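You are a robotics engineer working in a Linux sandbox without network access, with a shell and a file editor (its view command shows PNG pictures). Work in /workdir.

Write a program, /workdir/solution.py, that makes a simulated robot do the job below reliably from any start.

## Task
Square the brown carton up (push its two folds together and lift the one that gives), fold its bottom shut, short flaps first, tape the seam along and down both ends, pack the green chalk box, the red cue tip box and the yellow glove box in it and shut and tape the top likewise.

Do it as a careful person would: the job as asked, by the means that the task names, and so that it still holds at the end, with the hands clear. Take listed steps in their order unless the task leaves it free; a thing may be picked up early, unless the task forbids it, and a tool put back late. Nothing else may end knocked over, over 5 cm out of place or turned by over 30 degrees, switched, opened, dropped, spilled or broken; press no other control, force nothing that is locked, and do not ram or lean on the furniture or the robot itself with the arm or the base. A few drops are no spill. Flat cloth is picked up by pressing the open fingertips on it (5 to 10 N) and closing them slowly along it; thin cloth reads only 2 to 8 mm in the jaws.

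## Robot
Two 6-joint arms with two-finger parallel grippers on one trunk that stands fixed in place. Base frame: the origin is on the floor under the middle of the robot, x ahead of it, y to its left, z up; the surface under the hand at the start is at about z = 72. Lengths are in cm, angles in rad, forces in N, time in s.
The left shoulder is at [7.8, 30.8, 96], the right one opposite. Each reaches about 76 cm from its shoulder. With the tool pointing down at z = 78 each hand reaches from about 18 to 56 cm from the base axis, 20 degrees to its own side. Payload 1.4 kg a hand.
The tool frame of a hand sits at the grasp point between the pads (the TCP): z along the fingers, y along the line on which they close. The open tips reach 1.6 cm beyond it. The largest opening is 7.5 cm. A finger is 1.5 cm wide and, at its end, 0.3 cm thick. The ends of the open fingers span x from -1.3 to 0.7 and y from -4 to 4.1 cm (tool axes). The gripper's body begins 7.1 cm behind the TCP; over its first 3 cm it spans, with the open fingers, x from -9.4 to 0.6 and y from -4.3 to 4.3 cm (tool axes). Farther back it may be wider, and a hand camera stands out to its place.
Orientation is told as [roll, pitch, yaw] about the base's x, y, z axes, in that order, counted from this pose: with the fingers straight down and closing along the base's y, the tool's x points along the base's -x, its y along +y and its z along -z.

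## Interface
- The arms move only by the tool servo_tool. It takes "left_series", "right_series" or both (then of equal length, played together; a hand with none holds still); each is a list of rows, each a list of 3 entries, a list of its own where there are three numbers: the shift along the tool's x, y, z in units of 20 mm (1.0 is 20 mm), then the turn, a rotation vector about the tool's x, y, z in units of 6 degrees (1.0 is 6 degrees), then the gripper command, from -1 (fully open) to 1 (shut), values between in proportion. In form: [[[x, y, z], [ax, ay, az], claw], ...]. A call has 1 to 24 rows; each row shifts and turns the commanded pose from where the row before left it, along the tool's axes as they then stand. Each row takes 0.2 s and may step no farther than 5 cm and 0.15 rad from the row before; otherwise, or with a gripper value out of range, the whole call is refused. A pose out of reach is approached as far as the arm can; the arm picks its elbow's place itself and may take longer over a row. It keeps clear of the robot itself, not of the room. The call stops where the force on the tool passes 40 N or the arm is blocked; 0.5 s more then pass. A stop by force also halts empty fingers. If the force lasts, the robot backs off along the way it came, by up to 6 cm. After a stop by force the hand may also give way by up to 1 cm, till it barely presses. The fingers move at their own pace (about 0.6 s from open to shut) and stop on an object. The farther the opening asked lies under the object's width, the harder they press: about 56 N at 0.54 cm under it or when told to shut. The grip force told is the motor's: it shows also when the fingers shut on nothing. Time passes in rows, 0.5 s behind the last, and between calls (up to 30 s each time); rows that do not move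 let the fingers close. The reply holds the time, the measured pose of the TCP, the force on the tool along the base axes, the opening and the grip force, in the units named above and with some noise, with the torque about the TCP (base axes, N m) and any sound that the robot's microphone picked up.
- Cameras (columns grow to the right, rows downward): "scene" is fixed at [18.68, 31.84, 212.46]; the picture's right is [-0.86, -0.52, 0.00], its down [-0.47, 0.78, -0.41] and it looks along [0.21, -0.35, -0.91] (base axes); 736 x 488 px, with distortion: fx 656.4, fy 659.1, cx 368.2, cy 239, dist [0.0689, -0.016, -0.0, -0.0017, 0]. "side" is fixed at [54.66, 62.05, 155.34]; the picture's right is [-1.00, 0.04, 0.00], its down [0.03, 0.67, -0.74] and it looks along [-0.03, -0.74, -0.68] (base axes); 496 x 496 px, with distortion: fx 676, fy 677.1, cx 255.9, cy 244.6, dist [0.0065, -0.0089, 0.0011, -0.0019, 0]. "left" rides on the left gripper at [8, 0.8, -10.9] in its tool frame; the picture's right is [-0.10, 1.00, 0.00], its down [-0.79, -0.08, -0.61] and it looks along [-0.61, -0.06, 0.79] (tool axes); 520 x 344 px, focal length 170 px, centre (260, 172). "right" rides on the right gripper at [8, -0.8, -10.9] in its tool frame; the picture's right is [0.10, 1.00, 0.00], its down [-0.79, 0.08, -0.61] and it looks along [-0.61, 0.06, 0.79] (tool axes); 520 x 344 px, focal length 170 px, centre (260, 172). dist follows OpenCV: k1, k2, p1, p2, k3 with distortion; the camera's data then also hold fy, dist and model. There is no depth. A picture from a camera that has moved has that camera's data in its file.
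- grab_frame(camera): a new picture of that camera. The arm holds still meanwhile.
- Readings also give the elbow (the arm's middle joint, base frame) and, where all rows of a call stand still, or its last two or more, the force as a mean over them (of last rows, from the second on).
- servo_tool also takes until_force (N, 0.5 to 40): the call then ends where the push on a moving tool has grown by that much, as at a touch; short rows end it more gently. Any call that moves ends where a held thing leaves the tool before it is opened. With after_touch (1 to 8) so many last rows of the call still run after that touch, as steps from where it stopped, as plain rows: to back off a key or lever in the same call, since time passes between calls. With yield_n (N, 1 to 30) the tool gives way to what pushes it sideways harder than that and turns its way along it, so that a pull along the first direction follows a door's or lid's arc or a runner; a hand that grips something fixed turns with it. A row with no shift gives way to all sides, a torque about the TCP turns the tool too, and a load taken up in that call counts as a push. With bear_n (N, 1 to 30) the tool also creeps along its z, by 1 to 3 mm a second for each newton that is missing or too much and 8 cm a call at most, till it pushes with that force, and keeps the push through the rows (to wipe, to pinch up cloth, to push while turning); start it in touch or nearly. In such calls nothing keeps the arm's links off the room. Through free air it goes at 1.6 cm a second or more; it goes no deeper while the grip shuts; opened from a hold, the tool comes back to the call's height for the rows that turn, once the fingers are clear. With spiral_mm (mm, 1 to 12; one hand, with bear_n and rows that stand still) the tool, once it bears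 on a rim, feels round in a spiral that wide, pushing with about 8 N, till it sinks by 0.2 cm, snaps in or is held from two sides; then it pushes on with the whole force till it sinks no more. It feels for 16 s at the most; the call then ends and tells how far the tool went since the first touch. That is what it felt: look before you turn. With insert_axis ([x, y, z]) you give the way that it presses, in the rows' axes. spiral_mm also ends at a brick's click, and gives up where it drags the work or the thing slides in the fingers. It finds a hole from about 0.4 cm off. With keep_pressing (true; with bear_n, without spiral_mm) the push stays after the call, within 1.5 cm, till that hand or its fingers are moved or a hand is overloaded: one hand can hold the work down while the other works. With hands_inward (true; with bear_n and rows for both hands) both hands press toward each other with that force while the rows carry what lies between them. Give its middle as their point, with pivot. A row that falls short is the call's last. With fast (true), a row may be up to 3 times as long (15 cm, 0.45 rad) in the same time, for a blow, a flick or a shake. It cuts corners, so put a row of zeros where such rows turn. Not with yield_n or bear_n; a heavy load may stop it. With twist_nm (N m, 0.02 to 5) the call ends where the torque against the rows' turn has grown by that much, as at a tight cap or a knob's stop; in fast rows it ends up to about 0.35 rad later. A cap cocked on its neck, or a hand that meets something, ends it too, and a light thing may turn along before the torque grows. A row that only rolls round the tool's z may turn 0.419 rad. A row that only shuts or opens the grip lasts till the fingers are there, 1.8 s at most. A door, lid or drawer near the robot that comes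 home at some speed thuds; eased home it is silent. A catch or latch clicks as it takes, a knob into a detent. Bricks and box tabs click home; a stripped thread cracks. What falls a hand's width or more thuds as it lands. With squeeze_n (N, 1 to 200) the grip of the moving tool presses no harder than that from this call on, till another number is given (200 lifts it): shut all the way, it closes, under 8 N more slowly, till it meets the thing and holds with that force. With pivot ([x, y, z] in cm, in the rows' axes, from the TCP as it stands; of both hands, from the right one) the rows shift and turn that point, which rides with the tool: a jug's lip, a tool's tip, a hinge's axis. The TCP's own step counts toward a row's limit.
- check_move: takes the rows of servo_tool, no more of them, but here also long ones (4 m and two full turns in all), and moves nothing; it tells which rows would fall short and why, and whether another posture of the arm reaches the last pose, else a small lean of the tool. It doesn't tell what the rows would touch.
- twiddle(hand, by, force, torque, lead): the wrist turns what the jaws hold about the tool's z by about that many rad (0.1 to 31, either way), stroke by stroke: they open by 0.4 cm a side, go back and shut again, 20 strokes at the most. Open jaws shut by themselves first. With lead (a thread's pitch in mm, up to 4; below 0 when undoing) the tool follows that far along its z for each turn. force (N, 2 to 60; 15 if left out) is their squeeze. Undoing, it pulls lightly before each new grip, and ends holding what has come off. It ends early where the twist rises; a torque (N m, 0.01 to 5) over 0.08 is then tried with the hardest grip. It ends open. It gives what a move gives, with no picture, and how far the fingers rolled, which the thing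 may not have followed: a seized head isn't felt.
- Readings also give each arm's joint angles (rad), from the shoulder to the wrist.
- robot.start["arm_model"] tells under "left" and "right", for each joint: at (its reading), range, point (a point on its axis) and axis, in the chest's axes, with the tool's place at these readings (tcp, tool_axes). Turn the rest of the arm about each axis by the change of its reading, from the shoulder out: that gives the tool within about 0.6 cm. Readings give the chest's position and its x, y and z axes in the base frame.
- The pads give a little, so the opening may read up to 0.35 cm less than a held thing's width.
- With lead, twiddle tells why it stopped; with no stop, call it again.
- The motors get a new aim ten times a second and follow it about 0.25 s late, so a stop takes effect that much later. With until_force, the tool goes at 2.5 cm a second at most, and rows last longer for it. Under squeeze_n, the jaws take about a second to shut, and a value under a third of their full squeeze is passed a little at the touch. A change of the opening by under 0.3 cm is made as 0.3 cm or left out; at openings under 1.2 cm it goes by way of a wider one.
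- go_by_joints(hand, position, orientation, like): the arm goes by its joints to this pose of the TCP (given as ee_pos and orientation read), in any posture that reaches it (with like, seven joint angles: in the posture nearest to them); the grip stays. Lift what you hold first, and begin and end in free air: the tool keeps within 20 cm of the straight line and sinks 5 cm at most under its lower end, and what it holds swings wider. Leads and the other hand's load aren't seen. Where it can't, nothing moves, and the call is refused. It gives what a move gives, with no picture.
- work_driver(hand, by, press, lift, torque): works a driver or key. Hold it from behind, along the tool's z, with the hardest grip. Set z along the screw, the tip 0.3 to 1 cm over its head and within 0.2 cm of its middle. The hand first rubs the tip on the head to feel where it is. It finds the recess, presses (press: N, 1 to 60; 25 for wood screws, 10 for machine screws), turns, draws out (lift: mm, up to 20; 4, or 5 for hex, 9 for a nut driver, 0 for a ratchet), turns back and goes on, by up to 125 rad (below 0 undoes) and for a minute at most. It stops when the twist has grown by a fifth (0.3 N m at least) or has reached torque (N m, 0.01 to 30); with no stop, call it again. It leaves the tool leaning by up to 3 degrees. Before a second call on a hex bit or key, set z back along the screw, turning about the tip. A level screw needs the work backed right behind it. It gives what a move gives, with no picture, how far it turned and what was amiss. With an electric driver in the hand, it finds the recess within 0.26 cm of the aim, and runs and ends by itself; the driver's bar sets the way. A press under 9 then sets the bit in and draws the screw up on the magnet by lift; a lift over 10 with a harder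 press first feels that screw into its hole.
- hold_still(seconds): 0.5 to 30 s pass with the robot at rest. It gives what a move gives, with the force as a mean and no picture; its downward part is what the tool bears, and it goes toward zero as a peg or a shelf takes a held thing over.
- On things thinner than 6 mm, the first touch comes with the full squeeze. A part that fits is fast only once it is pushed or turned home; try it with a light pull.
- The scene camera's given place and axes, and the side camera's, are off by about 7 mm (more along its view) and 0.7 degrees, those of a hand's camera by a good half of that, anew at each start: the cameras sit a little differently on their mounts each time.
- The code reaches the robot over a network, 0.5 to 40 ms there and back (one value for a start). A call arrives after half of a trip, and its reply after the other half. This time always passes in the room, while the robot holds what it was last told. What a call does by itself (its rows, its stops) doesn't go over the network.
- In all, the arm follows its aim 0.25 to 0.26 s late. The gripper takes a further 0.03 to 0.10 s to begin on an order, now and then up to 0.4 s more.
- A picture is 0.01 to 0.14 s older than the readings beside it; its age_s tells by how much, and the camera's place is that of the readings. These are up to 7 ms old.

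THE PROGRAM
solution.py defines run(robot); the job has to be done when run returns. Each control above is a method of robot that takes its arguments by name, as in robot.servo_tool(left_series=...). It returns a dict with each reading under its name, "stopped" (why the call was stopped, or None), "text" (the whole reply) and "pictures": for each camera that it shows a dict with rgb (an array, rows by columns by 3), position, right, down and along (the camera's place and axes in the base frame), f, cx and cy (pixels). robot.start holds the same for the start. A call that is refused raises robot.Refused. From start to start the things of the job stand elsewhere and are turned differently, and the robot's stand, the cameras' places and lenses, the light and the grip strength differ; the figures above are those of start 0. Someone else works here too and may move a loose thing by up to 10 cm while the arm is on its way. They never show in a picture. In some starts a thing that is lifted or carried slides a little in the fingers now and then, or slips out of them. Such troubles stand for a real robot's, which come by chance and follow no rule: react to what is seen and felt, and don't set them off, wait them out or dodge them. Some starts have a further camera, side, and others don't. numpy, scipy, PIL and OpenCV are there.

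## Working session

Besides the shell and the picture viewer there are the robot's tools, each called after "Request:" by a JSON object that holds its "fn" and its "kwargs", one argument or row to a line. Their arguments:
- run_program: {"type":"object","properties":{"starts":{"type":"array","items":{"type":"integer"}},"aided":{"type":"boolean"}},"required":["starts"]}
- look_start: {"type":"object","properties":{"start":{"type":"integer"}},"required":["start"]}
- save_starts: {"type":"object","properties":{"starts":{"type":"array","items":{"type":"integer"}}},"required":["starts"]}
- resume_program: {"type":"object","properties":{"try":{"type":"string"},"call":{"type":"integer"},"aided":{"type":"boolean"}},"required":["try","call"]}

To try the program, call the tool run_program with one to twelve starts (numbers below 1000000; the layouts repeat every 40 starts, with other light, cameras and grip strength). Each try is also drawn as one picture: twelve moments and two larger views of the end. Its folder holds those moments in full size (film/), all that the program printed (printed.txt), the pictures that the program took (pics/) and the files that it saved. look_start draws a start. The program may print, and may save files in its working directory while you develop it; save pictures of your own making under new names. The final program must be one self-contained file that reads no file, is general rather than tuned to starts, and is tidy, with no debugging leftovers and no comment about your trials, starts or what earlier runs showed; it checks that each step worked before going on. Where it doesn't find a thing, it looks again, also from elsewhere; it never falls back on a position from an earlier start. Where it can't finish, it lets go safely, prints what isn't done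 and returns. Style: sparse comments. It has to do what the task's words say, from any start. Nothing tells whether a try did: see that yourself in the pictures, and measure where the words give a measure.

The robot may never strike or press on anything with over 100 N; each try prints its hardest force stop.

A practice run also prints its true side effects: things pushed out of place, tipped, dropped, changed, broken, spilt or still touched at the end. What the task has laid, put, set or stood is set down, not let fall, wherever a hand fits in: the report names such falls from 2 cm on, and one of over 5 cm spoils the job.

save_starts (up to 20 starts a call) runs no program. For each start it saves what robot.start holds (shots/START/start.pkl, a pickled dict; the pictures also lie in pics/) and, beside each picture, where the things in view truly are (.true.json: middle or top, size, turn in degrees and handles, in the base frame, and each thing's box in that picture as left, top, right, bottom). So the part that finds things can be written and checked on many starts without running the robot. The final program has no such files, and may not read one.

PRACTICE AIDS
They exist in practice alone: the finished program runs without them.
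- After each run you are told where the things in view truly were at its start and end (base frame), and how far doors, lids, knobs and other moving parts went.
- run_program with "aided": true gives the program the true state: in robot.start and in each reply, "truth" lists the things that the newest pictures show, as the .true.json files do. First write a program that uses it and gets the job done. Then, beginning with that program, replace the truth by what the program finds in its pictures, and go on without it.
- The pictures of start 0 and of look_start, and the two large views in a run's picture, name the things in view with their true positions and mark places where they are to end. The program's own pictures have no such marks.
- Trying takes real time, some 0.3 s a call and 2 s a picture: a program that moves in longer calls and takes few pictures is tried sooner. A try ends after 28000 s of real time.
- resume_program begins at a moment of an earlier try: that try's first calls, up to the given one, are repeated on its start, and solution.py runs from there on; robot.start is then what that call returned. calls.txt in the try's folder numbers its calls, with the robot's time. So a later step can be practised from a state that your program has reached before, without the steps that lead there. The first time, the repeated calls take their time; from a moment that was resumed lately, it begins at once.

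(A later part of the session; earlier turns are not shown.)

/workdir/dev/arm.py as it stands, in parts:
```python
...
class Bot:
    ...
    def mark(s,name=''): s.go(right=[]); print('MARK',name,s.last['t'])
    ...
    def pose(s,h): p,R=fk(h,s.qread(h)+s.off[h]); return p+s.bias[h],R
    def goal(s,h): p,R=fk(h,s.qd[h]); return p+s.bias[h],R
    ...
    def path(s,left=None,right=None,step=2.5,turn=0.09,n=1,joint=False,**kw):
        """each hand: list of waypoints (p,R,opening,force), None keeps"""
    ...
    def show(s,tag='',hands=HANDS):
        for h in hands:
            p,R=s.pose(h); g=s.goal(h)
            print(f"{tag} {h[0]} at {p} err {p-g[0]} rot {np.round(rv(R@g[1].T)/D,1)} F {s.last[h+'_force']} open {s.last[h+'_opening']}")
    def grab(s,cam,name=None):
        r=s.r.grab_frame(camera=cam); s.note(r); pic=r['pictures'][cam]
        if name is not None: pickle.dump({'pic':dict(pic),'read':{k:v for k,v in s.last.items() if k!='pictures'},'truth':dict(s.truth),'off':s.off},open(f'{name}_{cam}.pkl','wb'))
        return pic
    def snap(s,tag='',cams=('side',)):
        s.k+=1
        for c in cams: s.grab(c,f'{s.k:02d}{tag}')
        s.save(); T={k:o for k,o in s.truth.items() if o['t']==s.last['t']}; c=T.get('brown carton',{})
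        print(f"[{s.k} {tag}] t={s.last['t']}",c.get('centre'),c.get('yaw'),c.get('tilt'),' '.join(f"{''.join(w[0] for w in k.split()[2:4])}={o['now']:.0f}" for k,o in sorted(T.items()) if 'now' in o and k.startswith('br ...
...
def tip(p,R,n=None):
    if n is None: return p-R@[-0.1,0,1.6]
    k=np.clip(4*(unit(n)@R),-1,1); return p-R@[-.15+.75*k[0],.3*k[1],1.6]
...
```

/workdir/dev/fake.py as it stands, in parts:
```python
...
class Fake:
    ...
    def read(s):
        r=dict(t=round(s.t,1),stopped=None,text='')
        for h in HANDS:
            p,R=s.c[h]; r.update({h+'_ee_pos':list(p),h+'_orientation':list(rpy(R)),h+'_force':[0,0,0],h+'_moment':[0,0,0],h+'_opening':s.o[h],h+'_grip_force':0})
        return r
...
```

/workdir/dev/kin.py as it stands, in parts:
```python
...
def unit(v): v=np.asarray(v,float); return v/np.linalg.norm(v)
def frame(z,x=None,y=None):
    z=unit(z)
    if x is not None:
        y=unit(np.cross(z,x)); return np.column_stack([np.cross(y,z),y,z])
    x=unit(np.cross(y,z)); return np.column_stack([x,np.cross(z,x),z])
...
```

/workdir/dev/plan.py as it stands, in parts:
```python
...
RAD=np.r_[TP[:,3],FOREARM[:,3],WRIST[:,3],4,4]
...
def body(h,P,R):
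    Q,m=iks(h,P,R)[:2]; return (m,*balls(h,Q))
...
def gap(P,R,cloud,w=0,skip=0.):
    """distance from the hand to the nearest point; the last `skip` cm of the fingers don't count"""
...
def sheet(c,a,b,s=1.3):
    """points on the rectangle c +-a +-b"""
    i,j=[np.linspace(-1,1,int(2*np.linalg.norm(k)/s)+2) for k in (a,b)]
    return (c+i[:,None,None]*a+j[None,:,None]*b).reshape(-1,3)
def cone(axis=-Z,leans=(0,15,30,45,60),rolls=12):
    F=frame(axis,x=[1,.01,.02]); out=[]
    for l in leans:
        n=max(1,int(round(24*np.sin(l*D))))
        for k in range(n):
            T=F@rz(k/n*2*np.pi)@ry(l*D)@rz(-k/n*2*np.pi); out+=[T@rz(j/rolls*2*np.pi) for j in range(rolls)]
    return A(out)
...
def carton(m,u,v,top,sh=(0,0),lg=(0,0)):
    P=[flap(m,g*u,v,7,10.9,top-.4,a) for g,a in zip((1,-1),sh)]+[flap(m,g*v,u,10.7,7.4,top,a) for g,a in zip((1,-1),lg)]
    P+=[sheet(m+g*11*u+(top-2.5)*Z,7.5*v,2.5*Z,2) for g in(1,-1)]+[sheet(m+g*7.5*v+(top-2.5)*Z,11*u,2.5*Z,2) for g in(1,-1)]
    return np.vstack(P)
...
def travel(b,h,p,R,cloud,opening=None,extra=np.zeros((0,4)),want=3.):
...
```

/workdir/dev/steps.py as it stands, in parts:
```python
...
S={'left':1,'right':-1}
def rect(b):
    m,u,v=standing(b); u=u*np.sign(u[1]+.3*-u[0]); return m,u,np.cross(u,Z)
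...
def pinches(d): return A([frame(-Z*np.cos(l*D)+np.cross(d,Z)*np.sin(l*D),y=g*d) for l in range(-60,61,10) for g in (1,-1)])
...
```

Request:
{"fn": "resume_program", "kwargs": {
  "try": "059_start2",
  "call": 228,
  "aided": true
}}

```text
start 2: the program ran to its end; ended at 395 s after 20 calls; force stops 0; side effects: parcel is still touched; parcel back is still touched; parcel back top is still touched; picture: runs/060_start2/film.png
truly, at the start (base frame, cm): brown carton middle [49.1, -1.1, 72.2], turned -135.0 degrees; green chalk box middle [50.1, 25.5, 73.4], turned 30.0 degrees; brown carton inside top [46.0, 2.1, 79.8], turned -135.0 degrees; red cue tip box middle [65.9, 17.1, 73.5], turned -142.0 degrees; yellow glove box middle [70.9, 5.9, 73.7], turned -83.0 degrees; brown carton back bottom flap middle [32.3, -5.4, 73.1], turned to 0.0 degrees (shut 90.0, open 0.0); brown carton left bottom flap middle [45.6, 7.4, 72.8], turned to 0.0 degrees (shut 90.0, open 0.0); brown carton right bottom flap middle [30.1, -8.1, 72.4], turned to -0.0 degrees (shut 90.0, open 0.0); brown carton front bottom flap middle [42.9, 5.2, 72.2], turned to 0.0 degrees (shut 90.0, open 0.0); brown carton back wall middle [38.5, -11.7, 73.1], turned to 178.0 degrees (shut 90.0, open 0.0); red tape gun middle [19.7, -24.6, 74.9], turned -45.0 degrees; brown carton left wall middle [51.6, 1.4, 72.8], turned to 2.0 degrees (shut 90.0, open 0.0); brown carton back top flap middle [44.8, -17.9, 73.1], turned to 0.0 degrees (shut 90.0, open 0.0); brown carton front top flap middle [55.4, -7.3, 72.2], turned to 0.0 degrees (shut 90.0, open 0.0); brown carton left top flap middle [57.6, -4.6, 72.8], turned to 0.0 degrees (shut 90.0, open 0.0)
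truly, at the end (base frame, cm): brown carton middle [41.2, 0.6, 84.3], turned -29.0 degrees; green chalk box middle [50.1, 25.5, 73.4], turned 30.0 degrees; red cue tip box middle [65.9, 17.1, 73.5], turned -142.0 degrees; yellow glove box middle [70.9, 5.9, 73.7], turned -83.0 degrees; brown carton back top flap middle [42.3, -16.7, 88.1], turned to 0.5 degrees (shut 90.0, open 0.0); brown carton front top flap middle [48.5, -2.8, 88.1], turned to 1.3 degrees (shut 90.0, open 0.0); brown carton back wall middle [34.9, -13.5, 84.3], turned to 92.4 degrees (shut 90.0, open 0.0); brown carton front bottom flap middle [35.4, -1.0, 82.3], turned to 90.3 degrees (shut 90.0, open 0.0); brown carton back bottom flap middle [32.4, -8.1, 82.0], turned to 90.3 degrees (shut 90.0, open 0.0); brown carton left top flap middle [40.8, -7.3, 98.0], turned to 0.0 degrees (shut 90.0, open 0.0); brown carton left wall middle [33.8, -4.1, 94.4], turned to 87.6 degrees (shut 90.0, open 0.0); brown carton left bottom flap middle [31.5, -3.1, 88.9], turned to 90.0 degrees (shut 90.0, open 0.0); brown carton right bottom flap middle [37.0, -6.4, 75.7], turned to 92.0 degrees (shut 90.0, open 0.0); brown carton right wall middle [42.3, -8.8, 74.2], turned to 87.6 degrees (shut 90.0, open 0.0); brown carton right top flap middle [49.3, -11.9, 77.8], turned to 0.1 degrees (shut 90.0, open 0.0); red tape gun middle [28.2, -41.9, 74.9], turned -87.0 degrees
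truly, parts that move: brown carton back bottom flap turns from 90 (shut) to 0 (open) degrees: 0 at the start, 0 to 90.3 on the way, 90.3 at the end; brown carton left bottom flap turns from 90 (shut) to 0 (open) degrees: 0 at the start, 0 to 90.5 on the way, 90 at the end; brown carton right bottom flap turns from 90 (shut) to 0 (open) degrees: -0 at the start, -0 to 94 on the way, 92 at the end; brown carton front bottom flap turns from 90 (shut) to 0 (open) degrees: 0 at the start, 0 to 90.3 on the way, 90.3 at the end; brown carton back wall turns from 90 (shut) to 0 (open) degrees: 178 at the start, 92.4 to 178 on the way, 92.4 at the end; brown carton left wall turns from 90 (shut) to 0 (open) degrees: 2 at the start, 2 to 87.6 on the way, 87.6 at the end; brown carton back top flap turns from 90 (shut) to 0 (open) degrees: 0 at the start, 0 to 0.5 on the way, 0.5 at the end; brown carton front top flap turns from 90 (shut) to 0 (open) degrees: 0 at the start, 0 to 1.6 on the way, 1.3 at the end
state /workdir/state/364.8_27.77_25.79_-36.93.pkl 0.010000000000001563
[61 ] t=364.8 [42.9, -0.2, 84.6] 154.0 90 bb=90 bt=0 bw=92 fb=90 ft=2 lb=90 lt=0 lw=88 rb=94 rt=-0 rw=88
2.7322402715682985 (array([ 0.36, 21.52,  0.84]), array([0.26, 5.09, 0.83]), np.float64(17.962014682077825)) [ 0.01 -0.97 -0.24] [ 0.61  0.66 -0.43]
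travel left room 0.1 (ends 3.8 -0.2)
travel right room 4.7 (ends 9.2 4.4)
[62 sq] t=385.6 [42.9, -0.1, 84.6] 154.0 90 bb=90 bw=92 fb=90 ft=2 lb=90 lt=0 lw=88 rb=94 rw=88
 l at [44.44  0.62 80.12] err [-0.38 -0.33 -0.11] rot [ 0.4  0.3 -1.4] F [2.4, 5.6, 2.3] open 0.0
 r at [ 37.05 -16.37  81.36] err [0.18 0.   0.4 ] rot [-0.6 -0.8  0.5] F [-4.6, -7.2, 3.9] open 0.0
MARK squeezed 386.4
[63 2] t=387.7 [42.3, 0.2, 85.2] 157.0 88 bb=90 bw=92 fb=90 ft=1 lb=90 lt=0 lw=88 rb=94 rw=88
[64 4] t=389.1 [41.7, 0.5, 86.8] 158.0 88 bb=90 bw=92 fb=90 ft=1 lb=90 lt=0 lw=88 rb=94 rw=88
[65 6] t=390.5 [41.0, 0.8, 88.1] 158.0 88 bb=90 bt=0 bw=92 fb=90 ft=1 lb=90 lt=0 lw=88 rb=94 rw=88
[66 9] t=392.2 [40.4, 0.7, 84.3] -35.0 86 bb=90 bt=0 bw=92 fb=90 ft=1 lb=90 lt=0 lw=88 rb=92 rt=0 rw=88
 l at [43.98  0.95 87.5 ] err [-0.83 -0.   -1.73] rot [ 1.6  3.1 -0.8] F [1.5, 5.8, -6.2] open 0.0
 r at [ 37.23 -16.35  90.4 ] err [0.36 0.03 0.44] rot [-0.5 -1.4 -0. ] F [-3.4, -6.9, -4.5] open 0.0
[67 4N] t=394.3 [41.2, 0.6, 84.3] -29.0 88 bb=90 bt=0 bw=92 fb=90 ft=1 lb=90 lt=0 lw=88 rb=92 rt=0 rw=88
MARK  395.1
```

```bash
cd /workdir
cat > solution.py <<'E'
import sys,os,time
sys.path.insert(0,'/workdir/dev')
from steps import *
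def run(robot):
    b=Bot(robot); u=rz(154*D)@[1,0,0]; v=np.cross(u,Z); G={h:b.goal(h) for h in S}
    def go(s,z,F=6,**k):
        b.go(**{h:[G[h][0]+s*u+(z-17.7)*Z,None,0,-S[h]*v*F] for h in S},**k); b.snap(f'{s},{z}')
        T=b.truth; print('    ',[T['brown carton '+k]['centre'] for k in ('left wall','left top flap','right wall','right top flap') if T['brown carton '+k]['t']==b.last['t']],b.pose('left')[0][2],b.pose('right')[0][2])
    go(-2,21.5,step=1); go(-2,21.5,n=8); go(0,17,step=.6); go(4,13,step=.6); go(4,9.2,step=.5); go(2,9,step=.5); b.show()
    b.go(**{h:[b.goal(h)[0]+S[h]*v*3,None,0,0*Z] for h in S},step=.7); b.snap('free',('side','scene')); b.mark()
E
python3 -O dev/fake.py 395.1 2>&1 | grep -v '^    '
```

```text
MARK  409.3
dry run ok
```

```bash
cd /workdir; tail -2 runs/060_start2/calls.txt
```

```text
247 394.3 s grab_frame
248 395.1 s servo_tool
```

Request:
{"fn": "resume_program", "kwargs": {
  "try": "060_start2",
  "call": 248,
  "aided": true
}}

```text
start 2: the program ran to its end; ended at 410 s after 16 calls; force stops 0; side effects: none; picture: runs/061_start2/film.png
truly, at the start (base frame, cm): brown carton middle [49.1, -1.1, 72.2], turned -135.0 degrees; green chalk box middle [50.1, 25.5, 73.4], turned 30.0 degrees; brown carton inside top [46.0, 2.1, 79.8], turned -135.0 degrees; red cue tip box middle [65.9, 17.1, 73.5], turned -142.0 degrees; yellow glove box middle [70.9, 5.9, 73.7], turned -83.0 degrees; brown carton back bottom flap middle [32.3, -5.4, 73.1], turned to 0.0 degrees (shut 90.0, open 0.0); brown carton left bottom flap middle [45.6, 7.4, 72.8], turned to 0.0 degrees (shut 90.0, open 0.0); brown carton right bottom flap middle [30.1, -8.1, 72.4], turned to -0.0 degrees (shut 90.0, open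 0.0); brown carton front bottom flap middle [42.9, 5.2, 72.2], turned to 0.0 degrees (shut 90.0, open 0.0); brown carton back wall middle [38.5, -11.7, 73.1], turned to 178.0 degrees (shut 90.0, open 0.0); red tape gun middle [19.7, -24.6, 74.9], turned -45.0 degrees; brown carton left wall middle [51.6, 1.4, 72.8], turned to 2.0 degrees (shut 90.0, open 0.0); brown carton back top flap middle [44.8, -17.9, 73.1], turned to 0.0 degrees (shut 90.0, open 0.0); brown carton front top flap middle [55.4, -7.3, 72.2], turned to 0.0 degrees (shut 90.0, open 0.0); brown carton left top flap middle [57.6, -4.6, 72.8], turned to 0.0 degrees (shut 90.0, open 0.0)
truly, at the end (base frame, cm): brown carton middle [44.4, -0.7, 77.2], turned -28.0 degrees; green chalk box middle [50.1, 25.5, 73.4], turned 30.0 degrees; brown carton inside top [40.7, -7.4, 72.8], turned -28.0 degrees; red cue tip box middle [65.9, 17.1, 73.5], turned -142.0 degrees; yellow glove box middle [70.9, 5.9, 73.7], turned -83.0 degrees; brown carton back wall middle [37.6, -14.5, 77.2], turned to 92.4 degrees (shut 90.0, open 0.0); brown carton back top flap middle [37.6, -14.4, 86.1], turned to 0.5 degrees (shut 90.0, open 0.0); brown carton front top flap middle [44.3, -0.7, 86.1], turned to 1.3 degrees (shut 90.0, open 0.0); brown carton back bottom flap middle [39.4, -11.1, 72.2], turned to 90.2 degrees (shut 90.0, open 0.0); brown carton front bottom flap middle [42.6, -4.0, 72.2], turned to 90.3 degrees (shut 90.0, open 0.0); brown carton left bottom flap middle [34.6, -3.9, 72.6], turned to 90.0 degrees (shut 90.0, open 0.0); brown carton left wall middle [31.1, -2.3, 77.2], turned to 87.6 degrees (shut 90.0, open 0.0); brown carton left top flap middle [31.1, -2.3, 85.7], turned to 0.0 degrees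 (shut 90.0, open 0.0); brown carton right bottom flap middle [47.4, -11.2, 72.6], turned to 91.0 degrees (shut 90.0, open 0.0); brown carton right wall middle [50.8, -12.9, 77.2], turned to 87.6 degrees (shut 90.0, open 0.0); brown carton right top flap middle [50.8, -12.9, 85.7], turned to 0.1 degrees (shut 90.0, open 0.0)
truly, parts that move: brown carton back bottom flap turns from 90 (shut) to 0 (open) degrees: 0 at the start, 0 to 90.3 on the way, 90.2 at the end; brown carton left bottom flap turns from 90 (shut) to 0 (open) degrees: 0 at the start, 0 to 90.4 on the way, 90 at the end; brown carton right bottom flap turns from 90 (shut) to 0 (open) degrees: -0 at the start, -0 to 93.8 on the way, 91 at the end; brown carton front bottom flap turns from 90 (shut) to 0 (open) degrees: 0 at the start, 0 to 90.3 on the way, 90.3 at the end; brown carton back wall turns from 90 (shut) to 0 (open) degrees: 178 at the start, 92.4 to 178 on the way, 92.4 at the end; brown carton left wall turns from 90 (shut) to 0 (open) degrees: 2 at the start, 2 to 87.6 on the way, 87.6 at the end; brown carton back top flap turns from 90 (shut) to 0 (open) degrees: 0 at the start, 0 to 0.5 on the way, 0.5 at the end; brown carton front top flap turns from 90 (shut) to 0 (open) degrees: 0 at the start, 0 to 1.6 on the way, 1.3 at the end
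state /workdir/state/395.1_43.97_37.35_-16.21.pkl 0.010000000000001563
[68 -2,21.5] t=396.6 [45.3, -1.7, 86.4] -25.0 85 bb=90 bt=0 bw=92 fb=90 ft=1 lb=90 lt=0 lw=88 rb=91 rt=0 rw=88
     [[33.6, -4.7, 92.0], [37.5, -5.7, 99.5], [51.6, -13.1, 81.6], [55.5, -14.0, 89.1]] 91.29211481276799 94.00697227738694
[69 -2,21.5] t=398.8 [45.1, -1.6, 86.3] -25.0 86 bb=90 bt=0 bw=92 fb=90 ft=1 lb=90 lt=0 lw=88 rb=91 rt=0 rw=88
     [[33.5, -4.6, 92.1], [37.4, -5.7, 99.5], [51.3, -13.0, 81.4], [55.2, -14.1, 88.8]] 91.26075572732522 93.8454069622916
[70 0,17] t=401.2 [44.1, -0.4, 83.7] -23.0 93 bb=90 bt=0 bw=92 fb=90 ft=1 lb=90 lt=0 lw=88 rb=91 rt=0 rw=88
     [[32.0, -3.5, 88.2], [35.3, -5.6, 95.8], [50.2, -11.4, 78.0], [53.6, -13.4, 85.5]] 88.40600265204013 89.20380576057687
[71 4,13] t=404.1 [41.8, 0.7, 79.4] -26.0 91 bb=90 bt=0 bw=92 fb=90 ft=1 lb=90 lt=0 lw=88 rb=91 rt=0 rw=88
     [[28.8, -1.5, 81.2], [30.0, -2.3, 89.6], [48.5, -11.2, 77.3], [49.8, -12.0, 85.6]] 84.11287533746459 85.37323090535368
[72 4,9.2] t=406.3 [42.5, 0.2, 77.2] -27.0 90 bb=90 bt=0 bw=92 fb=90 ft=1 lb=90 lt=0 lw=88 rb=91 rt=0 rw=88
     [[29.3, -1.7, 77.2], [29.3, -1.7, 85.7], [49.3, -11.9, 77.2], [49.3, -11.9, 85.7]] 81.57549700398084 81.51232260679565
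[73 2,9] t=407.9 [44.4, -0.6, 77.2] -28.0 90 bb=90 bt=0 bw=92 fb=90 ft=1 lb=90 lt=0 lw=88 rb=91 rt=0 rw=88
     [[31.2, -2.2, 77.2], [31.2, -2.2, 85.7], [50.8, -12.8, 77.2], [50.9, -12.8, 85.7]] 81.47397182120338 81.74550268533876
 l at [42.93  1.71 81.47] err [-0.08 -0.12  0.94] rot [-1.3 -1.6 -2.2] F [-4.6, 7.0, 5.5] open 0.0
 r at [ 35.41 -15.39  81.75] err [0.34 0.11 0.48] rot [-0.5 -1.4  0.1] F [-4.3, -0.9, -3.8] open 0.0
[74 free] t=409.4 [44.4, -0.7, 77.2] -28.0 90 bb=90 bt=0 bw=92 fb=90 ft=1 lb=90 lt=0 lw=88 rb=91 rt=0 rw=88
MARK  410.3
```

```bash
cd /workdir
for r in 017 019 030 051; do echo "--- $r"; tail -n +4 runs/${r}_start2/solution.py; done; tail -22 runs/051_start2/printed.txt | cut -c1-170; tail -1 runs/061_start2/calls.txt
```

```text
--- 017
def run(robot):
    b=Bot(robot)
    c=A([49.1,-1.1,72.]); e=rz(-135*D)@[1,0,0]; t=np.cross(Z,e)
    RL=frame(-Z+0.6*e+0.7*t,x=-t+.15*e); RR=frame(-Z-0.15*e,x=-t)
    far=c-11*e+.4*Z; near=c+26.2*e+.5*Z
    b.goq(left=(tip(far-2*e+2*Z,RL),RL,0),right=(tip(near+2*e+2*Z,RR),RR,0))
    b.touch(up=.3); 
    b.go(left=[b.goal('left')[0]+1.8*e-.1*Z],right=[tip(near,RR)],step=.5);  print(b.low('left'),b.low('right'))
    b.go(left=[None,None,None,5*e-3*Z],right=[None,None,None,-5*e]); b.show('at');print(b.low('left'),b.low('right')); b.snap(cams=('side','right','left'))
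    b.mark()
    b.go(left=[None,None,None,21*e-3*Z],right=[None,None,None,-21*e]); b.show('at'); b.snap()
    p=b.goal('right')[0]
    for a in (1,2,3,4,6):
        b.go(right=[p+a*Z],step=.7); b.show(a); b.snap()
        if b.truth['brown carton left wall']['now']>8 or b.last['stopped']: break
    b.mark()
--- 019
def run(robot):
    b=Bot(robot)
    c=A([49.3,-1.0,72.]); e=rz(-135*D)@[1,0,0]; t=np.cross(Z,e)
    RR=frame(-Z-0.15*e,x=-t); B=c+11*e+.4*Z
    def arc(a,r=15,dn=1.6): return tip(B+r*(e*np.cos(a*D)+Z*np.sin(a*D))+.3*e-dn*Z,RR)
    for a,F in ((18,13),(28,8),(45,5),(60,4),(75,3),(90,2)):
        b.go(right=[arc(a),None,None,-F*e],left=[None,None,None,F*e-3*Z],step=1.5); b.show(a); b.snap()
    b.mark()
    for a in (80,70,60):
        b.go(right=[arc(a),None,None,0*e],step=1.5); b.show(a,['right']); b.snap()
--- 030
def run(robot):
    b=Bot(robot)
    c=A([49.5,-1.0,72.]); e=rz(-135*D)@[1,0,0]; t=np.cross(Z,e)
    B=c+11*e+.4*Z; R=frame(-Z-0.15*e,x=-t)
    def arc(a): return [tip(B+15*(e*np.cos(a*D)+Z*np.sin(a*D))+.3*e-1.8*Z,R),R]
    def wall(a,F):
        d=e*np.cos(a*D)+Z*np.sin(a*D); n=e*np.sin(a*D)-Z*np.cos(a*D)
        return [tip(B+13*d+.5*n,R),R,None,-F*n]
    def lw(): return b.truth['brown carton left wall']['now']
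    b.path(right=[arc(x)+[None,0*e] for x in range(80,29,-10)],left=[[None,None,None,0*e]],step=1.5); b.snap('rest')
    RL=frame(-Z+t,x=e); P=c+1*e-11.2*t+.4*Z
    p=b.goal('left')[0]
    b.path(left=[[p-2*e+1*Z],[p-4*e-10*t+6*Z],[tip(P-6*t+5*Z,RL),RL],[tip(P+.8*Z,RL)]])
    b.go(left=[tip(P,RL),RL,None,-10*Z],step=.5); b.show('hold',['left']); b.snap(cams=('side','left'))
    b.path(right=[arc(x)+[None,-3*e] for x in range(40,81,10)],step=1.5); b.mark()
    for top in (120,135,150):
        b.path(right=[wall(x,3) for x in range(90,top+1,5)],step=1.5); b.show(top); b.snap(f'at{top}')
        b.path(right=[wall(x,0) for x in range(top-5,74,-5)]+[arc(65),arc(55)][:2 if top==120 else 1],step=1.5); b.snap('rest')
    b.mark()
--- 051
def run(robot):
    b=Bot(robot); b.snap()
    m,u,v=rect(b); top=17.7; print(m,u,v)
    shortflaps(b,m,u,top)
    b.mark('shorts')
    for k in ('left','right'): assert b.truth[f'brown carton {k} bottom flap']['now']>84
    m,u,v=rect(b)
    fold(b,'left',m,v,7.4,top,90,lambda a:carton(m,u,v,top,(90,90),(a,0)),False,7)
    b.mark('one')
    assert b.truth[f'brown carton front bottom flap']['now']>28
    m,u,v=rect(b)
    fold(b,'right',m,-v,7.4,top,90,lambda a:carton(m,u,v,top,(90,90),(35,a)),False,7)
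    b.mark('two')
fold left 2.8 [ 0.3  20.76  0.82] [0.52 9.14 1.11] 11.16640826346575 [ 0.   -0.5  -0.87] [ 0.31  0.81 -0.5 ]
travel right room 0.9 (ends 0.6 4.3)
travel left room 2.5 (ends 2.2 3.1)
[34 set] t=178.9 [42.7, -1.1, 84.6] 151.0 90 bb=-1 bt=0 bw=93 fb=-1 ft=1 lb=97 lt=0 lw=87 rb=98 rt=-0 rw=87
[35 10 s=0.1 e=[ 0.3  0.2 -0.8] F=[14.2, -0.4, 4.9]] t=181.4 [42.7, -1.1, 84.7] 151.0 90 bb=-1 bt=0 bw=93 fb=8 ft=1 lb=97 lt=0 lw=87 rb=97 rt=-0 rw=87
[36 20 s=0.1 e=[ 0.3  0.5 -0.5] F=[9.7, 4.1, 5.4]] t=182.4 [42.7, -1.1, 84.7] 151.0 90 bb=-1 bt=0 bw=93 fb=14 ft=1 lb=97 lt=0 lw=87 rb=97 rt=-0 rw=87
[37 30 s=0.1 e=[ 0.5  0.8 -0.3] F=[9.9, 3.2, 7.2]] t=183.4 [42.7, -1.1, 84.6] 151.0 90 bb=-1 bt=1 bw=93 fb=22 ft=1 lb=97 lt=0 lw=87 rb=97 rt=-0 rw=87
[38 60 s=0.1 e=[ 0.3  0.7 -0.2] F=[8.9, 0.7, 7.8]] t=185.7 [42.7, -1.1, 84.6] 151.0 90 bb=-1 bt=1 bw=93 fb=62 ft=1 lb=97 lt=0 lw=87 rb=97 rt=-0 rw=87
[39 90 s=0.1 e=[0.7 0.9 0.2] F=[8.7, -1.3, 10.2]] t=188.0 [42.7, -1.1, 84.6] 151.0 90 bb=-1 bt=1 bw=93 fb=90 ft=1 lb=97 lt=0 lw=87 rb=97 rt=-0 rw=87
[40 rest] t=198.9 [42.8, -1.1, 84.6] 151.0 90 bb=-1 bt=1 bw=93 fb=52 lb=96 lt=0 lw=87 rb=97 rt=-0 rw=87
MARK one 199.6
fold right 2.8 [ 0.58 18.22  0.85] [ 0.49 22.99  1.08] 10.928502642296564 [ 0.24  0.24 -0.94] [-0.18 -0.85 -0.5 ]
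travel left room 3.6 (ends 4.3 4.4)
travel right room 3.2 (ends 4.3 2.9)
[41 set] t=209.7 [42.8, -1.1, 84.6] 151.0 90 bb=-1 bt=1 bw=93 fb=52 ft=1 lb=96 lt=0 lw=87 rb=97 rt=-0 rw=87
[42 10 s=0.3 e=[ 0.   0.2 -0.2] F=[-7.4, -6.3, -1.9]] t=212.2 [43.0, -0.9, 84.6] 151.0 90 bb=9 bt=1 bw=92 fb=52 ft=0 lb=91 lt=0 lw=88 rb=94 rt=-0 rw=88
[43 20 s=0.3 e=[-0.3 -0.  -0.1] F=[-7.6, -8.3, 1.1]] t=213.2 [43.0, -0.8, 84.6] 151.0 90 bb=16 bt=1 bw=92 fb=52 ft=1 lb=90 lt=0 lw=88 rb=94 rt=-0 rw=88
[44 30 s=0.3 e=[-0.2  0.1  0. ] F=[-6.6, -7.1, 2.8]] t=214.2 [43.0, -0.8, 84.6] 151.0 90 bb=27 bt=1 bw=92 fb=52 ft=1 lb=90 lt=0 lw=88 rb=94 rt=-0 rw=88
[45 60 s=0.1 e=[-0.3  0.3  0.1] F=[-2.3, -2.3, 7.6]] t=216.5 [43.0, -0.8, 84.6] 151.0 90 bb=59 bt=1 bw=92 fb=52 ft=1 lb=90 lt=0 lw=88 rb=94 rt=-0 rw=88
[46 90 s=0.1 e=[-0.6  0.1  0. ] F=[-0.6, -1.7, 8.6]] t=218.8 [43.0, -0.8, 84.6] 151.0 90 bb=90 bt=1 bw=92 fb=52 ft=1 lb=90 lt=0 lw=88 rb=94 rt=-0 rw=88
[47 rest] t=229.7 [43.0, -0.8, 84.6] 151.0 90 bb=52 bt=1 bw=92 fb=52 ft=1 lb=90 lt=0 lw=88 rb=94 rt=-0 rw=88
MARK two 230.4
264 410.3 s servo_tool
```

```bash
cd /workdir; cat >> dev/steps.py <<'E'
def tent(b):
    o=b.truth['carton leaflet']; e=rz(o['yaw']*D)@[1,0,0]; t=np.cross(Z,e); c=A(o['centre'])
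    return sheet(c-4.82*t,21*e,13.25*Z+4.82*t,2)
def boxpose(b,n): o=b.truth[n]; return A(o['centre']),rz(o['yaw']*D)@[1,0,0],o['size']
def slide(b,h,p0,p1,cloud,w=3.5,F=5):
    base=A([6,30*S[h],0]); best=None
    for l0 in range(0,61,10):
      for g in (1,-1):
        def R(p,l): d=unit((p-base)*[1,1,0]); return frame(-Z*np.cos(l*D)+d*np.sin(l*D),y=g*np.cross(Z,d))
        Rs=[R(p0,l0),R(p0,l0),R(p1,l0)]; P=[tip(p,r,-Z) for p,r in zip((p0+4*Z,p0,p1),Rs)]
        m,pl,B=body(h,A(P),A(Rs)); s=min(m.min()*10,pl.min(),B[...,2].min()-74,2)-.01*l0
        if best is None or s>best[0]: best=(s,P,Rs,l0)
    s,P,Rs,l0=best; print('slide',s,l0); travel(b,h,P[0],Rs[0],cloud,w)
    b.go(**{h:[P[1]+.7*Z]},step=1.2); b.go(**{h:[P[1],None,None,-F*Z]},step=.4); b.go(**{h:[P[2],Rs[2]]},step=1); b.show(hands=[h]); b.go(**{h:[P[2]+5*Z,None,None,0*Z]})
def pack(b,h,name,m,u,v,spot,cross,cloud):
    c,a,size=boxpose(b,name); up=size[2]/2-.2; best=None
    for k in (1,-1):
      for g in (1,-1):
        for l in (0,10,20,30):
            Rg=frame(-Z,x=k*a); off=2.9 if cross else 0; Pg=c+up*Z+off*k*a
            Rp=frame(-Z,x=g*v) if cross else frame(-Z+.17*np.sign(spot[0])*v,x=g*u)
            Pp=m+spot[0]*v+Z*(spot[1]+size[2]/2+up+(.5 if cross else .9))+(3.3*g*v if cross else 0)
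            d=unit((m-[6,30*S[h],0])*[1,1,0]); Rh=rm(np.cross(d,Z)*l*D)@Rp
            Ph=Pp-Rp[:,2]*(95-Pp[2]); Pm=Pp-Rp[:,2]*(84.5-Pp[2])
            mg,pl,B=body(h,A([Pg,Pg+6*Z,Ph,Pm,Pp]),A([Rg,Rg,Rh,Rp,Rp])); s=min(mg.min()*10,pl.min(),2)-.01*l
            if best is None or s>best[0]: best=(s,Pg,Rg,Ph,Rh,Pm,Pp,Rp,mg)
    s,Pg,Rg,Ph,Rh,Pm,Pp,Rp,mg=best; print('pack',s,mg)
    travel(b,h,Pg+6*Z,Rg,cloud,7.5); b.go(**{h:[Pg]},step=1.2); b.go(**{h:[None,None,0]},n=7,squeeze_n=15); w=b.last[h+'_opening']; b.go(**{h:[Pg+6*Z]}); b.show(hands=[h])
    travel(b,h,Ph,Rh,cloud,extra=A([[x-(2.9 if cross else 0),0,1.5,3.] for x in (-3.5,0,3.5)])); b.go(**{h:[Pm,Rp]},step=1.2); b.go(**{h:[Pp]},step=.8); b.show(hands=[h]); b.snap('in',('side',h))
    b.go(**{h:[None,None,w+.9]},n=4,squeeze_n=200); b.go(**{h:[Pm]},step=1.5); b.go(**{h:[Ph,Rh]}); b.snap('out',(h,)); o=b.truth[name]; print(name,np.round([(A(o['centre'])-m)@k for k in (u,v,Z)],1),o['yaw'],o['tilt'])
E
cat > solution.py <<'E'
import sys,os,time
sys.path.insert(0,'/workdir/dev')
from steps import *
def run(robot):
    b=Bot(robot); b.snap(); m,u,v=rect(b); print(m,u,v)
    if not __debug__: m=A([41,-7.6,72])
    cl=np.vstack([carton(m,u,v,10.3),tent(b)])
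    travel(b,'right',A([30,-36,100]),DOWN,cl,0)
    pack(b,'left','green chalk box',m,u,v,(3.1,.8),0,cl)
    for name,spot,cross in (('red cue tip box',(-3.1,.8),0),('yellow glove box',(0,3.8),1)):
        c,a,size=boxpose(b,name); top=c+size[2]/2*Z; to=A([52,18,top[2]]); slide(b,'left',top,to,cl); b.snap('slid'); print(b.truth[name])
        if not __debug__: b.truth[name]['centre']=to-size[2]/2*Z
        assert np.linalg.norm(boxpose(b,name)[0]-to)<5
        pack(b,'left',name,m,u,v,spot,cross,cl)
    b.mark('packed')
E
python3 -O dev/fake.py 410.3 2>&1 | cut -c1-150
```

```text
[41.  -7.6 72. ] [-0.88  0.47 -0.  ] [ 0.47  0.88 -0.  ]
travel right room 3.5 (ends 3.2 18.9)
pack -5.200012340260529 [-0.39 -0.39 -0.02 -0.5  -0.29]
Traceback (most recent call last):
  File "/workdir/dev/fake.py", line 31, in <module>
    os.chdir('/tmp'); runpy.run_path('/workdir/solution.py')['run'](Fake()); print('dry run ok')
                      ~~~~~~~~~~~~~~~~~~~~~~~~~~~~~~~~~~~~~~~~~~~~~^^^^^^^^
  File "/workdir/solution.py", line 9, in run
    pack(b,'left','green chalk box',m,u,v,(3.1,.8),0,cl)
    ~~~~^^^^^^^^^^^^^^^^^^^^^^^^^^^^^^^^^^^^^^^^^^^^^^^^
  File "/workdir/dev/steps.py", line 187, in pack
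    travel(b,h,Pg+6*Z,Rg,cloud,7.5); b.go(**{h:[Pg]},step=1.2); b.go(**{h:[None,None,0]},n=7,squeeze_n=15); w=b.last[h+'_opening']; b.go(**{h:[Pg+6*Z]
    ~~~~~~^^^^^^^^^^^^^^^^^^^^^^^^^
  File "/workdir/dev/plan.py", line 88, in travel
    if mg<0: raise ValueError((h,p,q1))
             ^^^^^^^^^^^^^^^^^^^^^^^^^^
ValueError: ('left', array([50.1, 25.5, 80.6]), array([ 0.16,  0.69,  1.63,  0.83,  1.57, -2.45]))
```

```bash
cd /workdir
cat >> dev/steps.py <<'E'
def shift(b,m,u,m1,u1,top,cloud):
    dy=np.arctan2(np.cross(u,u1)[2],u@u1); v=np.cross(u,Z); best=None; ks=np.linspace(0,1,5)
    for h in S:
        for d,out in ((u,11.1),(-u,11.1),(v,7.5),(-v,7.5)):
            for R in pinches(d):
                p=d*out+Z*(top+4.3)-R@[-.1,0,1.6]; Rs=A([R]+[rz(dy*k)@R for k in ks]+[rz(dy)@R]); P=A([m+(m1-m)*k+rz(dy*k)@p for k in (0,*ks,1)]); P[[0,-1]]-=5*Rs[[0,-1],:,2]
                mg,pl,B=body(h,P,Rs); s=min(mg.min()*10,pl.min(),3*gap(P[1],R,carton(m,u,v,top)[::2],4,0)+9,3)+R[2,2]*-1
                if best is None or s>best[0]: best=(s,h,P,Rs)
    s,h,P,Rs=best; print('shift',h,s,Rs[0][:,2]); travel(b,h,P[0],Rs[0],cloud,4.5); b.go(**{h:[P[1]]},step=1.2); b.go(**{h:[None,None,0]},n=6,squeeze_n=25)
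    b.path(**{h:[[p,R] for p,R in zip(P[2:-1],Rs[2:-1])]},step=1,turn=.06); b.go(**{h:[None,None,4.5]},n=4,squeeze_n=200); b.go(**{h:[P[-1]]}); b.snap('shifted'); return h
E
cat > solution.py <<'E'
import sys,os,time
sys.path.insert(0,'/workdir/dev')
from steps import *
def run(robot):
    b=Bot(robot); b.snap(); m,u,v=rect(b); print(m,u,v)
    cl=np.vstack([carton(m,u,v,10.3),tent(b)])
    travel(b,'right',A([30,-36,100]),DOWN,cl,0)
    m1=A([40,2,72.]); h=shift(b,m,u,m1,u,10.3,cl); m,u,v=rect(b); print(m,u)
    if not __debug__: m=m1
    cl=np.vstack([carton(m,u,v,10.3),tent(b)])
    if h=='right': travel(b,'right',A([30,-36,100]),DOWN,cl,0)
    pack(b,'left','green chalk box',m,u,v,(3.1,.8),0,cl)
    for name,spot,cross in (('red cue tip box',(-3.1,.8),0),('yellow glove box',(0,3.8),1)):
        c,a,size=boxpose(b,name); top=c+size[2]/2*Z; to=A([50,21,top[2]]); slide(b,'left',top,to,cl); b.snap('slid'); print(b.truth[name])
        if not __debug__: b.truth[name]['centre']=to-size[2]/2*Z
        assert np.linalg.norm(boxpose(b,name)[0]-to)<5
        pack(b,'left',name,m,u,v,spot,cross,cl)
    b.mark('packed')
E
python3 -O dev/fake.py 410.3 2>&1 | cut -c1-150
```

```text
[41.  -7.6 72. ] [-0.88  0.47 -0.  ] [ 0.47  0.88 -0.  ]
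travel right room 3.5 (ends 3.2 18.9)
shift left 3.984807753012208 [-0.08 -0.15 -0.98]
travel left room 0.4 (ends 0.1 1.8)
[41.  -7.6 72. ] [-0.88  0.47 -0.  ]
pack 1.8 [0.63 0.47 0.5  0.28 0.54]
travel left room 2.1 (ends 1.8 6.7)
travel left room 3.2 (ends 3.4 4.3)
green chalk box [ 2.1 25.5  1.4] 30.0 0
slide 1.6 40
travel left room 3.1 (ends 7.2 6.7)
{'name': 'red cue tip box', 'centre': [65.9, 17.1, 73.5], 'size': [9.0, 5.0, 3.0], 'yaw': -142.0, 'tilt': 0, 'foot_top_z': [72.0, 75.0], 't': 410.3}
pack 1.9 [0.63 0.47 0.31 0.38 0.61]
travel left room 4.3 (ends 7.6 4.0)
travel left room 3.3 (ends 3.6 4.2)
red cue tip box [ 0.1 21.5  1.5] -142.0 0
slide 0.6414120119951378 60
travel left room 3.0 (ends 7.2 3.9)
{'name': 'yellow glove box', 'centre': [70.9, 5.9, 73.7], 'size': [12.0, 5.6, 3.4], 'yaw': -83.0, 'tilt': 0, 'foot_top_z': [72.0, 75.4], 't': 410.3}
pack 1.9 [0.71 0.55 0.39 0.48 0.63]
travel left room 4.4 (ends 4.9 6.7)
travel left room 1.8 (ends 4.0 1.5)
yellow glove box [ 0.1 21.5  1.7] -83.0 0
MARK packed 522.4
dry run ok
```

```bash
cd /workdir; python3 - <<'E'
s=open('dev/steps.py').read()
a=s.index('def slide('); c=s.index('def pack(')
s=s[:a]+'''def slide(b,h,p0,p1,cloud,w=0,F=5):
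    C=cone(leans=(0,15,30,40,50,60),rolls=16); Rs=np.repeat(C[:,None],3,1); P=A([p0+4*Z,p0,p1])-Rs@[-.1,0,1.6]
    m,pl,B=body(h,P,Rs); s=np.minimum(np.minimum(m*10,pl),np.minimum((B[...,2:,2]-RAD[2:]-72).min(-1),2)).min(1)-C[:,2,2]; i=s.argmax(); R=C[i]
    P=[tip(p,R,-Z) for p in (p0+4*Z,p0,p1)]; print('slide',s[i],R[:,2],R[:,0]); travel(b,h,P[0],R,cloud,w)
    b.go(**{h:[P[1]+.7*Z]},step=1.2); b.go(**{h:[P[1],None,None,-F*Z]},step=.4); b.go(**{h:[P[2]]},step=1); b.show(hands=[h]); b.go(**{h:[P[2]+5*Z,None,None,0*Z]})
'''+s[c:]
open('dev/steps.py','w').write(s)
E
python3 -O dev/fake.py 410.3 2>&1 | grep -E 'slide|!!|UNRE|ok'
```

```text
slide 2.866025403784439 [ 0.5   0.   -0.87] [ 0.01 -1.    0.  ]
slide 2.6427876096865393 [ 0.77  0.01 -0.64] [ 0.01 -1.    0.  ]
dry run ok
```

Request:
{"fn": "resume_program", "kwargs": {
  "try": "061_start2",
  "call": 264,
  "aided": true
}}

```text
start 2: the program crashed; ended at 476 s after 31 calls; force stops 0; side effects: none; picture: runs/062_start2/film.png
truly, at the start (base frame, cm): brown carton middle [49.1, -1.1, 72.2], turned -135.0 degrees; green chalk box middle [50.1, 25.5, 73.4], turned 30.0 degrees; brown carton inside top [46.0, 2.1, 79.8], turned -135.0 degrees; red cue tip box middle [65.9, 17.1, 73.5], turned -142.0 degrees; yellow glove box middle [70.9, 5.9, 73.7], turned -83.0 degrees; brown carton back bottom flap middle [32.3, -5.4, 73.1], turned to 0.0 degrees (shut 90.0, open 0.0); brown carton left bottom flap middle [45.6, 7.4, 72.8], turned to 0.0 degrees (shut 90.0, open 0.0); brown carton right bottom flap middle [30.1, -8.1, 72.4], turned to -0.0 degrees (shut 90.0, open 0.0); brown carton front bottom flap middle [42.9, 5.2, 72.2], turned to 0.0 degrees (shut 90.0, open 0.0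); brown carton back wall middle [38.5, -11.7, 73.1], turned to 178.0 degrees (shut 90.0, open 0.0); red tape gun middle [19.7, -24.6, 74.9], turned -45.0 degrees; brown carton left wall middle [51.6, 1.4, 72.8], turned to 2.0 degrees (shut 90.0, open 0.0); brown carton back top flap middle [44.8, -17.9, 73.1], turned to 0.0 degrees (shut 90.0, open 0.0); brown carton front top flap middle [55.4, -7.3, 72.2], turned to 0.0 degrees (shut 90.0, open 0.0); brown carton left top flap middle [57.6, -4.6, 72.8], turned to 0.0 degrees (shut 90.0, open 0.0)
truly, at the end (base frame, cm): brown carton middle [44.3, 8.5, 77.2], turned -29.0 degrees; green chalk box middle [42.5, 4.5, 74.1], turned -31.0 degrees; brown carton inside top [40.6, 1.8, 72.8], turned -29.0 degrees; red cue tip box middle [56.8, 26.3, 73.5], turned -170.0 degrees; yellow glove box middle [70.9, 5.9, 73.7], turned -83.0 degrees; brown carton front top flap middle [44.2, 8.5, 86.1], turned to 1.3 degrees (shut 90.0, open 0.0); brown carton front bottom flap middle [42.4, 5.2, 72.2], turned to 90.2 degrees (shut 90.0, open 0.0); brown carton left bottom flap middle [34.5, 5.3, 72.6], turned to 89.9 degrees (shut 90.0, open 0.0); brown carton left wall middle [31.0, 7.0, 77.2], turned to 87.6 degrees (shut 90.0, open 0.0); brown carton left top flap middle [31.0, 7.0, 85.7], turned to -0.0 degrees (shut 90.0, open 0.0); brown carton right bottom flap middle [47.2, -2.0, 72.6], turned to 89.9 degrees (shut 90.0, open 0.0); brown carton right wall middle [50.7, -3.7, 77.2], turned to 87.6 degrees (shut 90.0, open 0.0); brown carton right top flap middle [50.7, -3.7, 85.7], turned to 0.1 degrees (shut 90.0, open 0.0); brown carton back bottom flap middle [39.3, -1.9, 72.2], turned to 90.2 degrees (shut 90.0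, open 0.0); red tape gun middle [28.2, -41.9, 74.9], turned -87.0 degrees; brown carton back wall middle [37.4, -5.2, 77.2], turned to 92.4 degrees (shut 90.0, open 0.0)
truly, parts that move: brown carton back bottom flap turns from 90 (shut) to 0 (open) degrees: 0 at the start, 0 to 90.3 on the way, 90.2 at the end; brown carton left bottom flap turns from 90 (shut) to 0 (open) degrees: 0 at the start, 0 to 90 on the way, 89.9 at the end; brown carton right bottom flap turns from 90 (shut) to 0 (open) degrees: -0 at the start, -0 to 92 on the way, 89.9 at the end; brown carton front bottom flap turns from 90 (shut) to 0 (open) degrees: 0 at the start, 0 to 90.3 on the way, 90.2 at the end; brown carton back wall turns from 90 (shut) to 0 (open) degrees: 178 at the start, 92.4 to 178 on the way, 92.4 at the end; brown carton left wall turns from 90 (shut) to 0 (open) degrees: 2 at the start, 2 to 87.6 on the way, 87.6 at the end; brown carton back top flap turns from 90 (shut) to 0 (open) degrees: 0 at the start, 0 to 0.5 on the way, 0.5 at the end; brown carton front top flap turns from 90 (shut) to 0 (open) degrees: 0 at the start, 0 to 1.3 on the way, 1.3 at the end
state /workdir/state/410.3_44.72_33.95_-18.2.pkl 0.010000000000005116
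[75 ] t=410.3 [44.4, -0.7, 77.2] -28.0 90 bb=90 bt=0 bw=92 fb=90 ft=1 lb=90 lt=0 lw=88 rb=91 rt=0 rw=88
[41.  -7.6 72. ] [-0.88  0.47 -0.  ] [ 0.47  0.88 -0.  ]
travel right room 3.5 (ends 3.2 18.9)
shift left 3.984807753012208 [-0.08 -0.15 -0.98]
travel left room 0.4 (ends 0.1 1.8)
[76 shifted] t=433.3 [44.0, 8.0, 77.2] -30.0 90 bb=90 bt=0 bw=92 fb=90 ft=1 lb=90 lt=-0 lw=88 rb=91 rt=0 rw=88
[40.5   1.15 72.  ] [-0.87  0.5  -0.  ]
pack 1.8 [0.63 0.47 0.49 0.24 0.5 ]
travel left room 2.3 (ends 2.0 6.7)
 l at [50.44 26.13 79.64] err [ 0.34  0.63 -0.96] rot [1.1 0.1 0.6] F [0.7, -0.4, -4.0] open 5.44
travel left room 3.2 (ends 3.4 4.3)
 l at [42.61  3.91 76.62] err [0.56 0.08 0.32] rot [ 0.2 -0.7  0.3] F [-1.0, -1.2, 4.0] open 5.44
[77 in] t=456.2 [44.0, 8.1, 77.2] -29.0 90 bb=90 bt=0 bw=92 fb=90 ft=1 lb=90 lt=-0 lw=88 rb=90 rt=0 rw=88
[78 out] t=461.1 [44.3, 8.5, 77.2] -29.0 90 bb=90 bt=0 bw=92 fb=90 ft=1 lb=90 lt=-0 lw=88 rb=90 rt=0 rw=88
green chalk box [-0.1  3.9  2.1] -31.0 0
slide 2.866025403784439 [ 0.5   0.   -0.87] [ 0.01 -1.    0.  ]
travel left room 3.2 (ends 7.2 6.4)
 l at [46.71 21.79 73.83] err [-2.75  0.95 -2.7 ] rot [2.5 7.1 0.2] F [4.8, -1.6, -4.5] open 0.0
[79 slid] t=475.5 [44.3, 8.5, 77.2] -29.0 90 bb=90 bw=92 fb=90 ft=1 lb=90 lt=-0 lw=88 rb=90 rt=0 rw=88
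{'name': 'red cue tip box', 'centre': [56.8, 26.3, 73.5], 'size': [9.0, 5.0, 3.0], 'yaw': -170.0, 'tilt': 0, 'foot_top_z': [72.0, 75.0], 't': 475.5}
Traceback (most recent call last):
  File "solution.py", line 16, in run
    assert np.linalg.norm(boxpose(b,name)[0]-to)<5
           ^^^^^^^^^^^^^^^^^^^^^^^^^^^^^^^^^^^^^^^
AssertionError
```

```bash
cd /workdir; tail -1 runs/062_start2/calls.txt; cat > solution.py <<'E'
import sys,os,time
sys.path.insert(0,'/workdir/dev')
from steps import *
def run(robot):
    b=Bot(robot); b.snap(); m,u,v=rect(b)
    cl=np.vstack([carton(m,u,v,10.3),tent(b)]); name='red cue tip box'; h='left'
    for lean,roll,w,dx in ((0,90,2.5,-3),(15,0,2.5,3),(45,0,2.5,-3),(45,0,0,3),(45,90,0,-3),(20,0,0,3)):
        c,a,size=boxpose(b,name); top=c+1.5*Z; R=ry(-lean*D)@rz(roll*D)@DOWN
        if lean==0: top=top+[-2,0,0]
        P=tip(top,R,-Z); travel(b,h,P+4*Z,R,cl,w)
        b.go(left=[P+.7*Z],step=1.2); b.go(left=[P,None,None,-5*Z],step=.4); b.grab('side'); c0=boxpose(b,name)[0]; p0=b.pose(h)[0]
        b.go(left=[P+[dx,0,0]],step=.6); b.grab('side'); c1=boxpose(b,name)[0]; p1=b.pose(h)[0]
        print('TEST',lean,roll,w,'land',c0-c,p0-P,'hand',p1-p0,'box',c1-c0,b.truth[name]['yaw'],b.last['left_force'])
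        b.go(left=[P+[dx,0,4],None,None,0*Z]); b.grab('side')
    b.mark()
E
python3 -O dev/fake.py 475.5 2>&1 | grep -vE 'travel|TEST'
```

```text
295 475.5 s grab_frame
MARK  526.4
dry run ok
```

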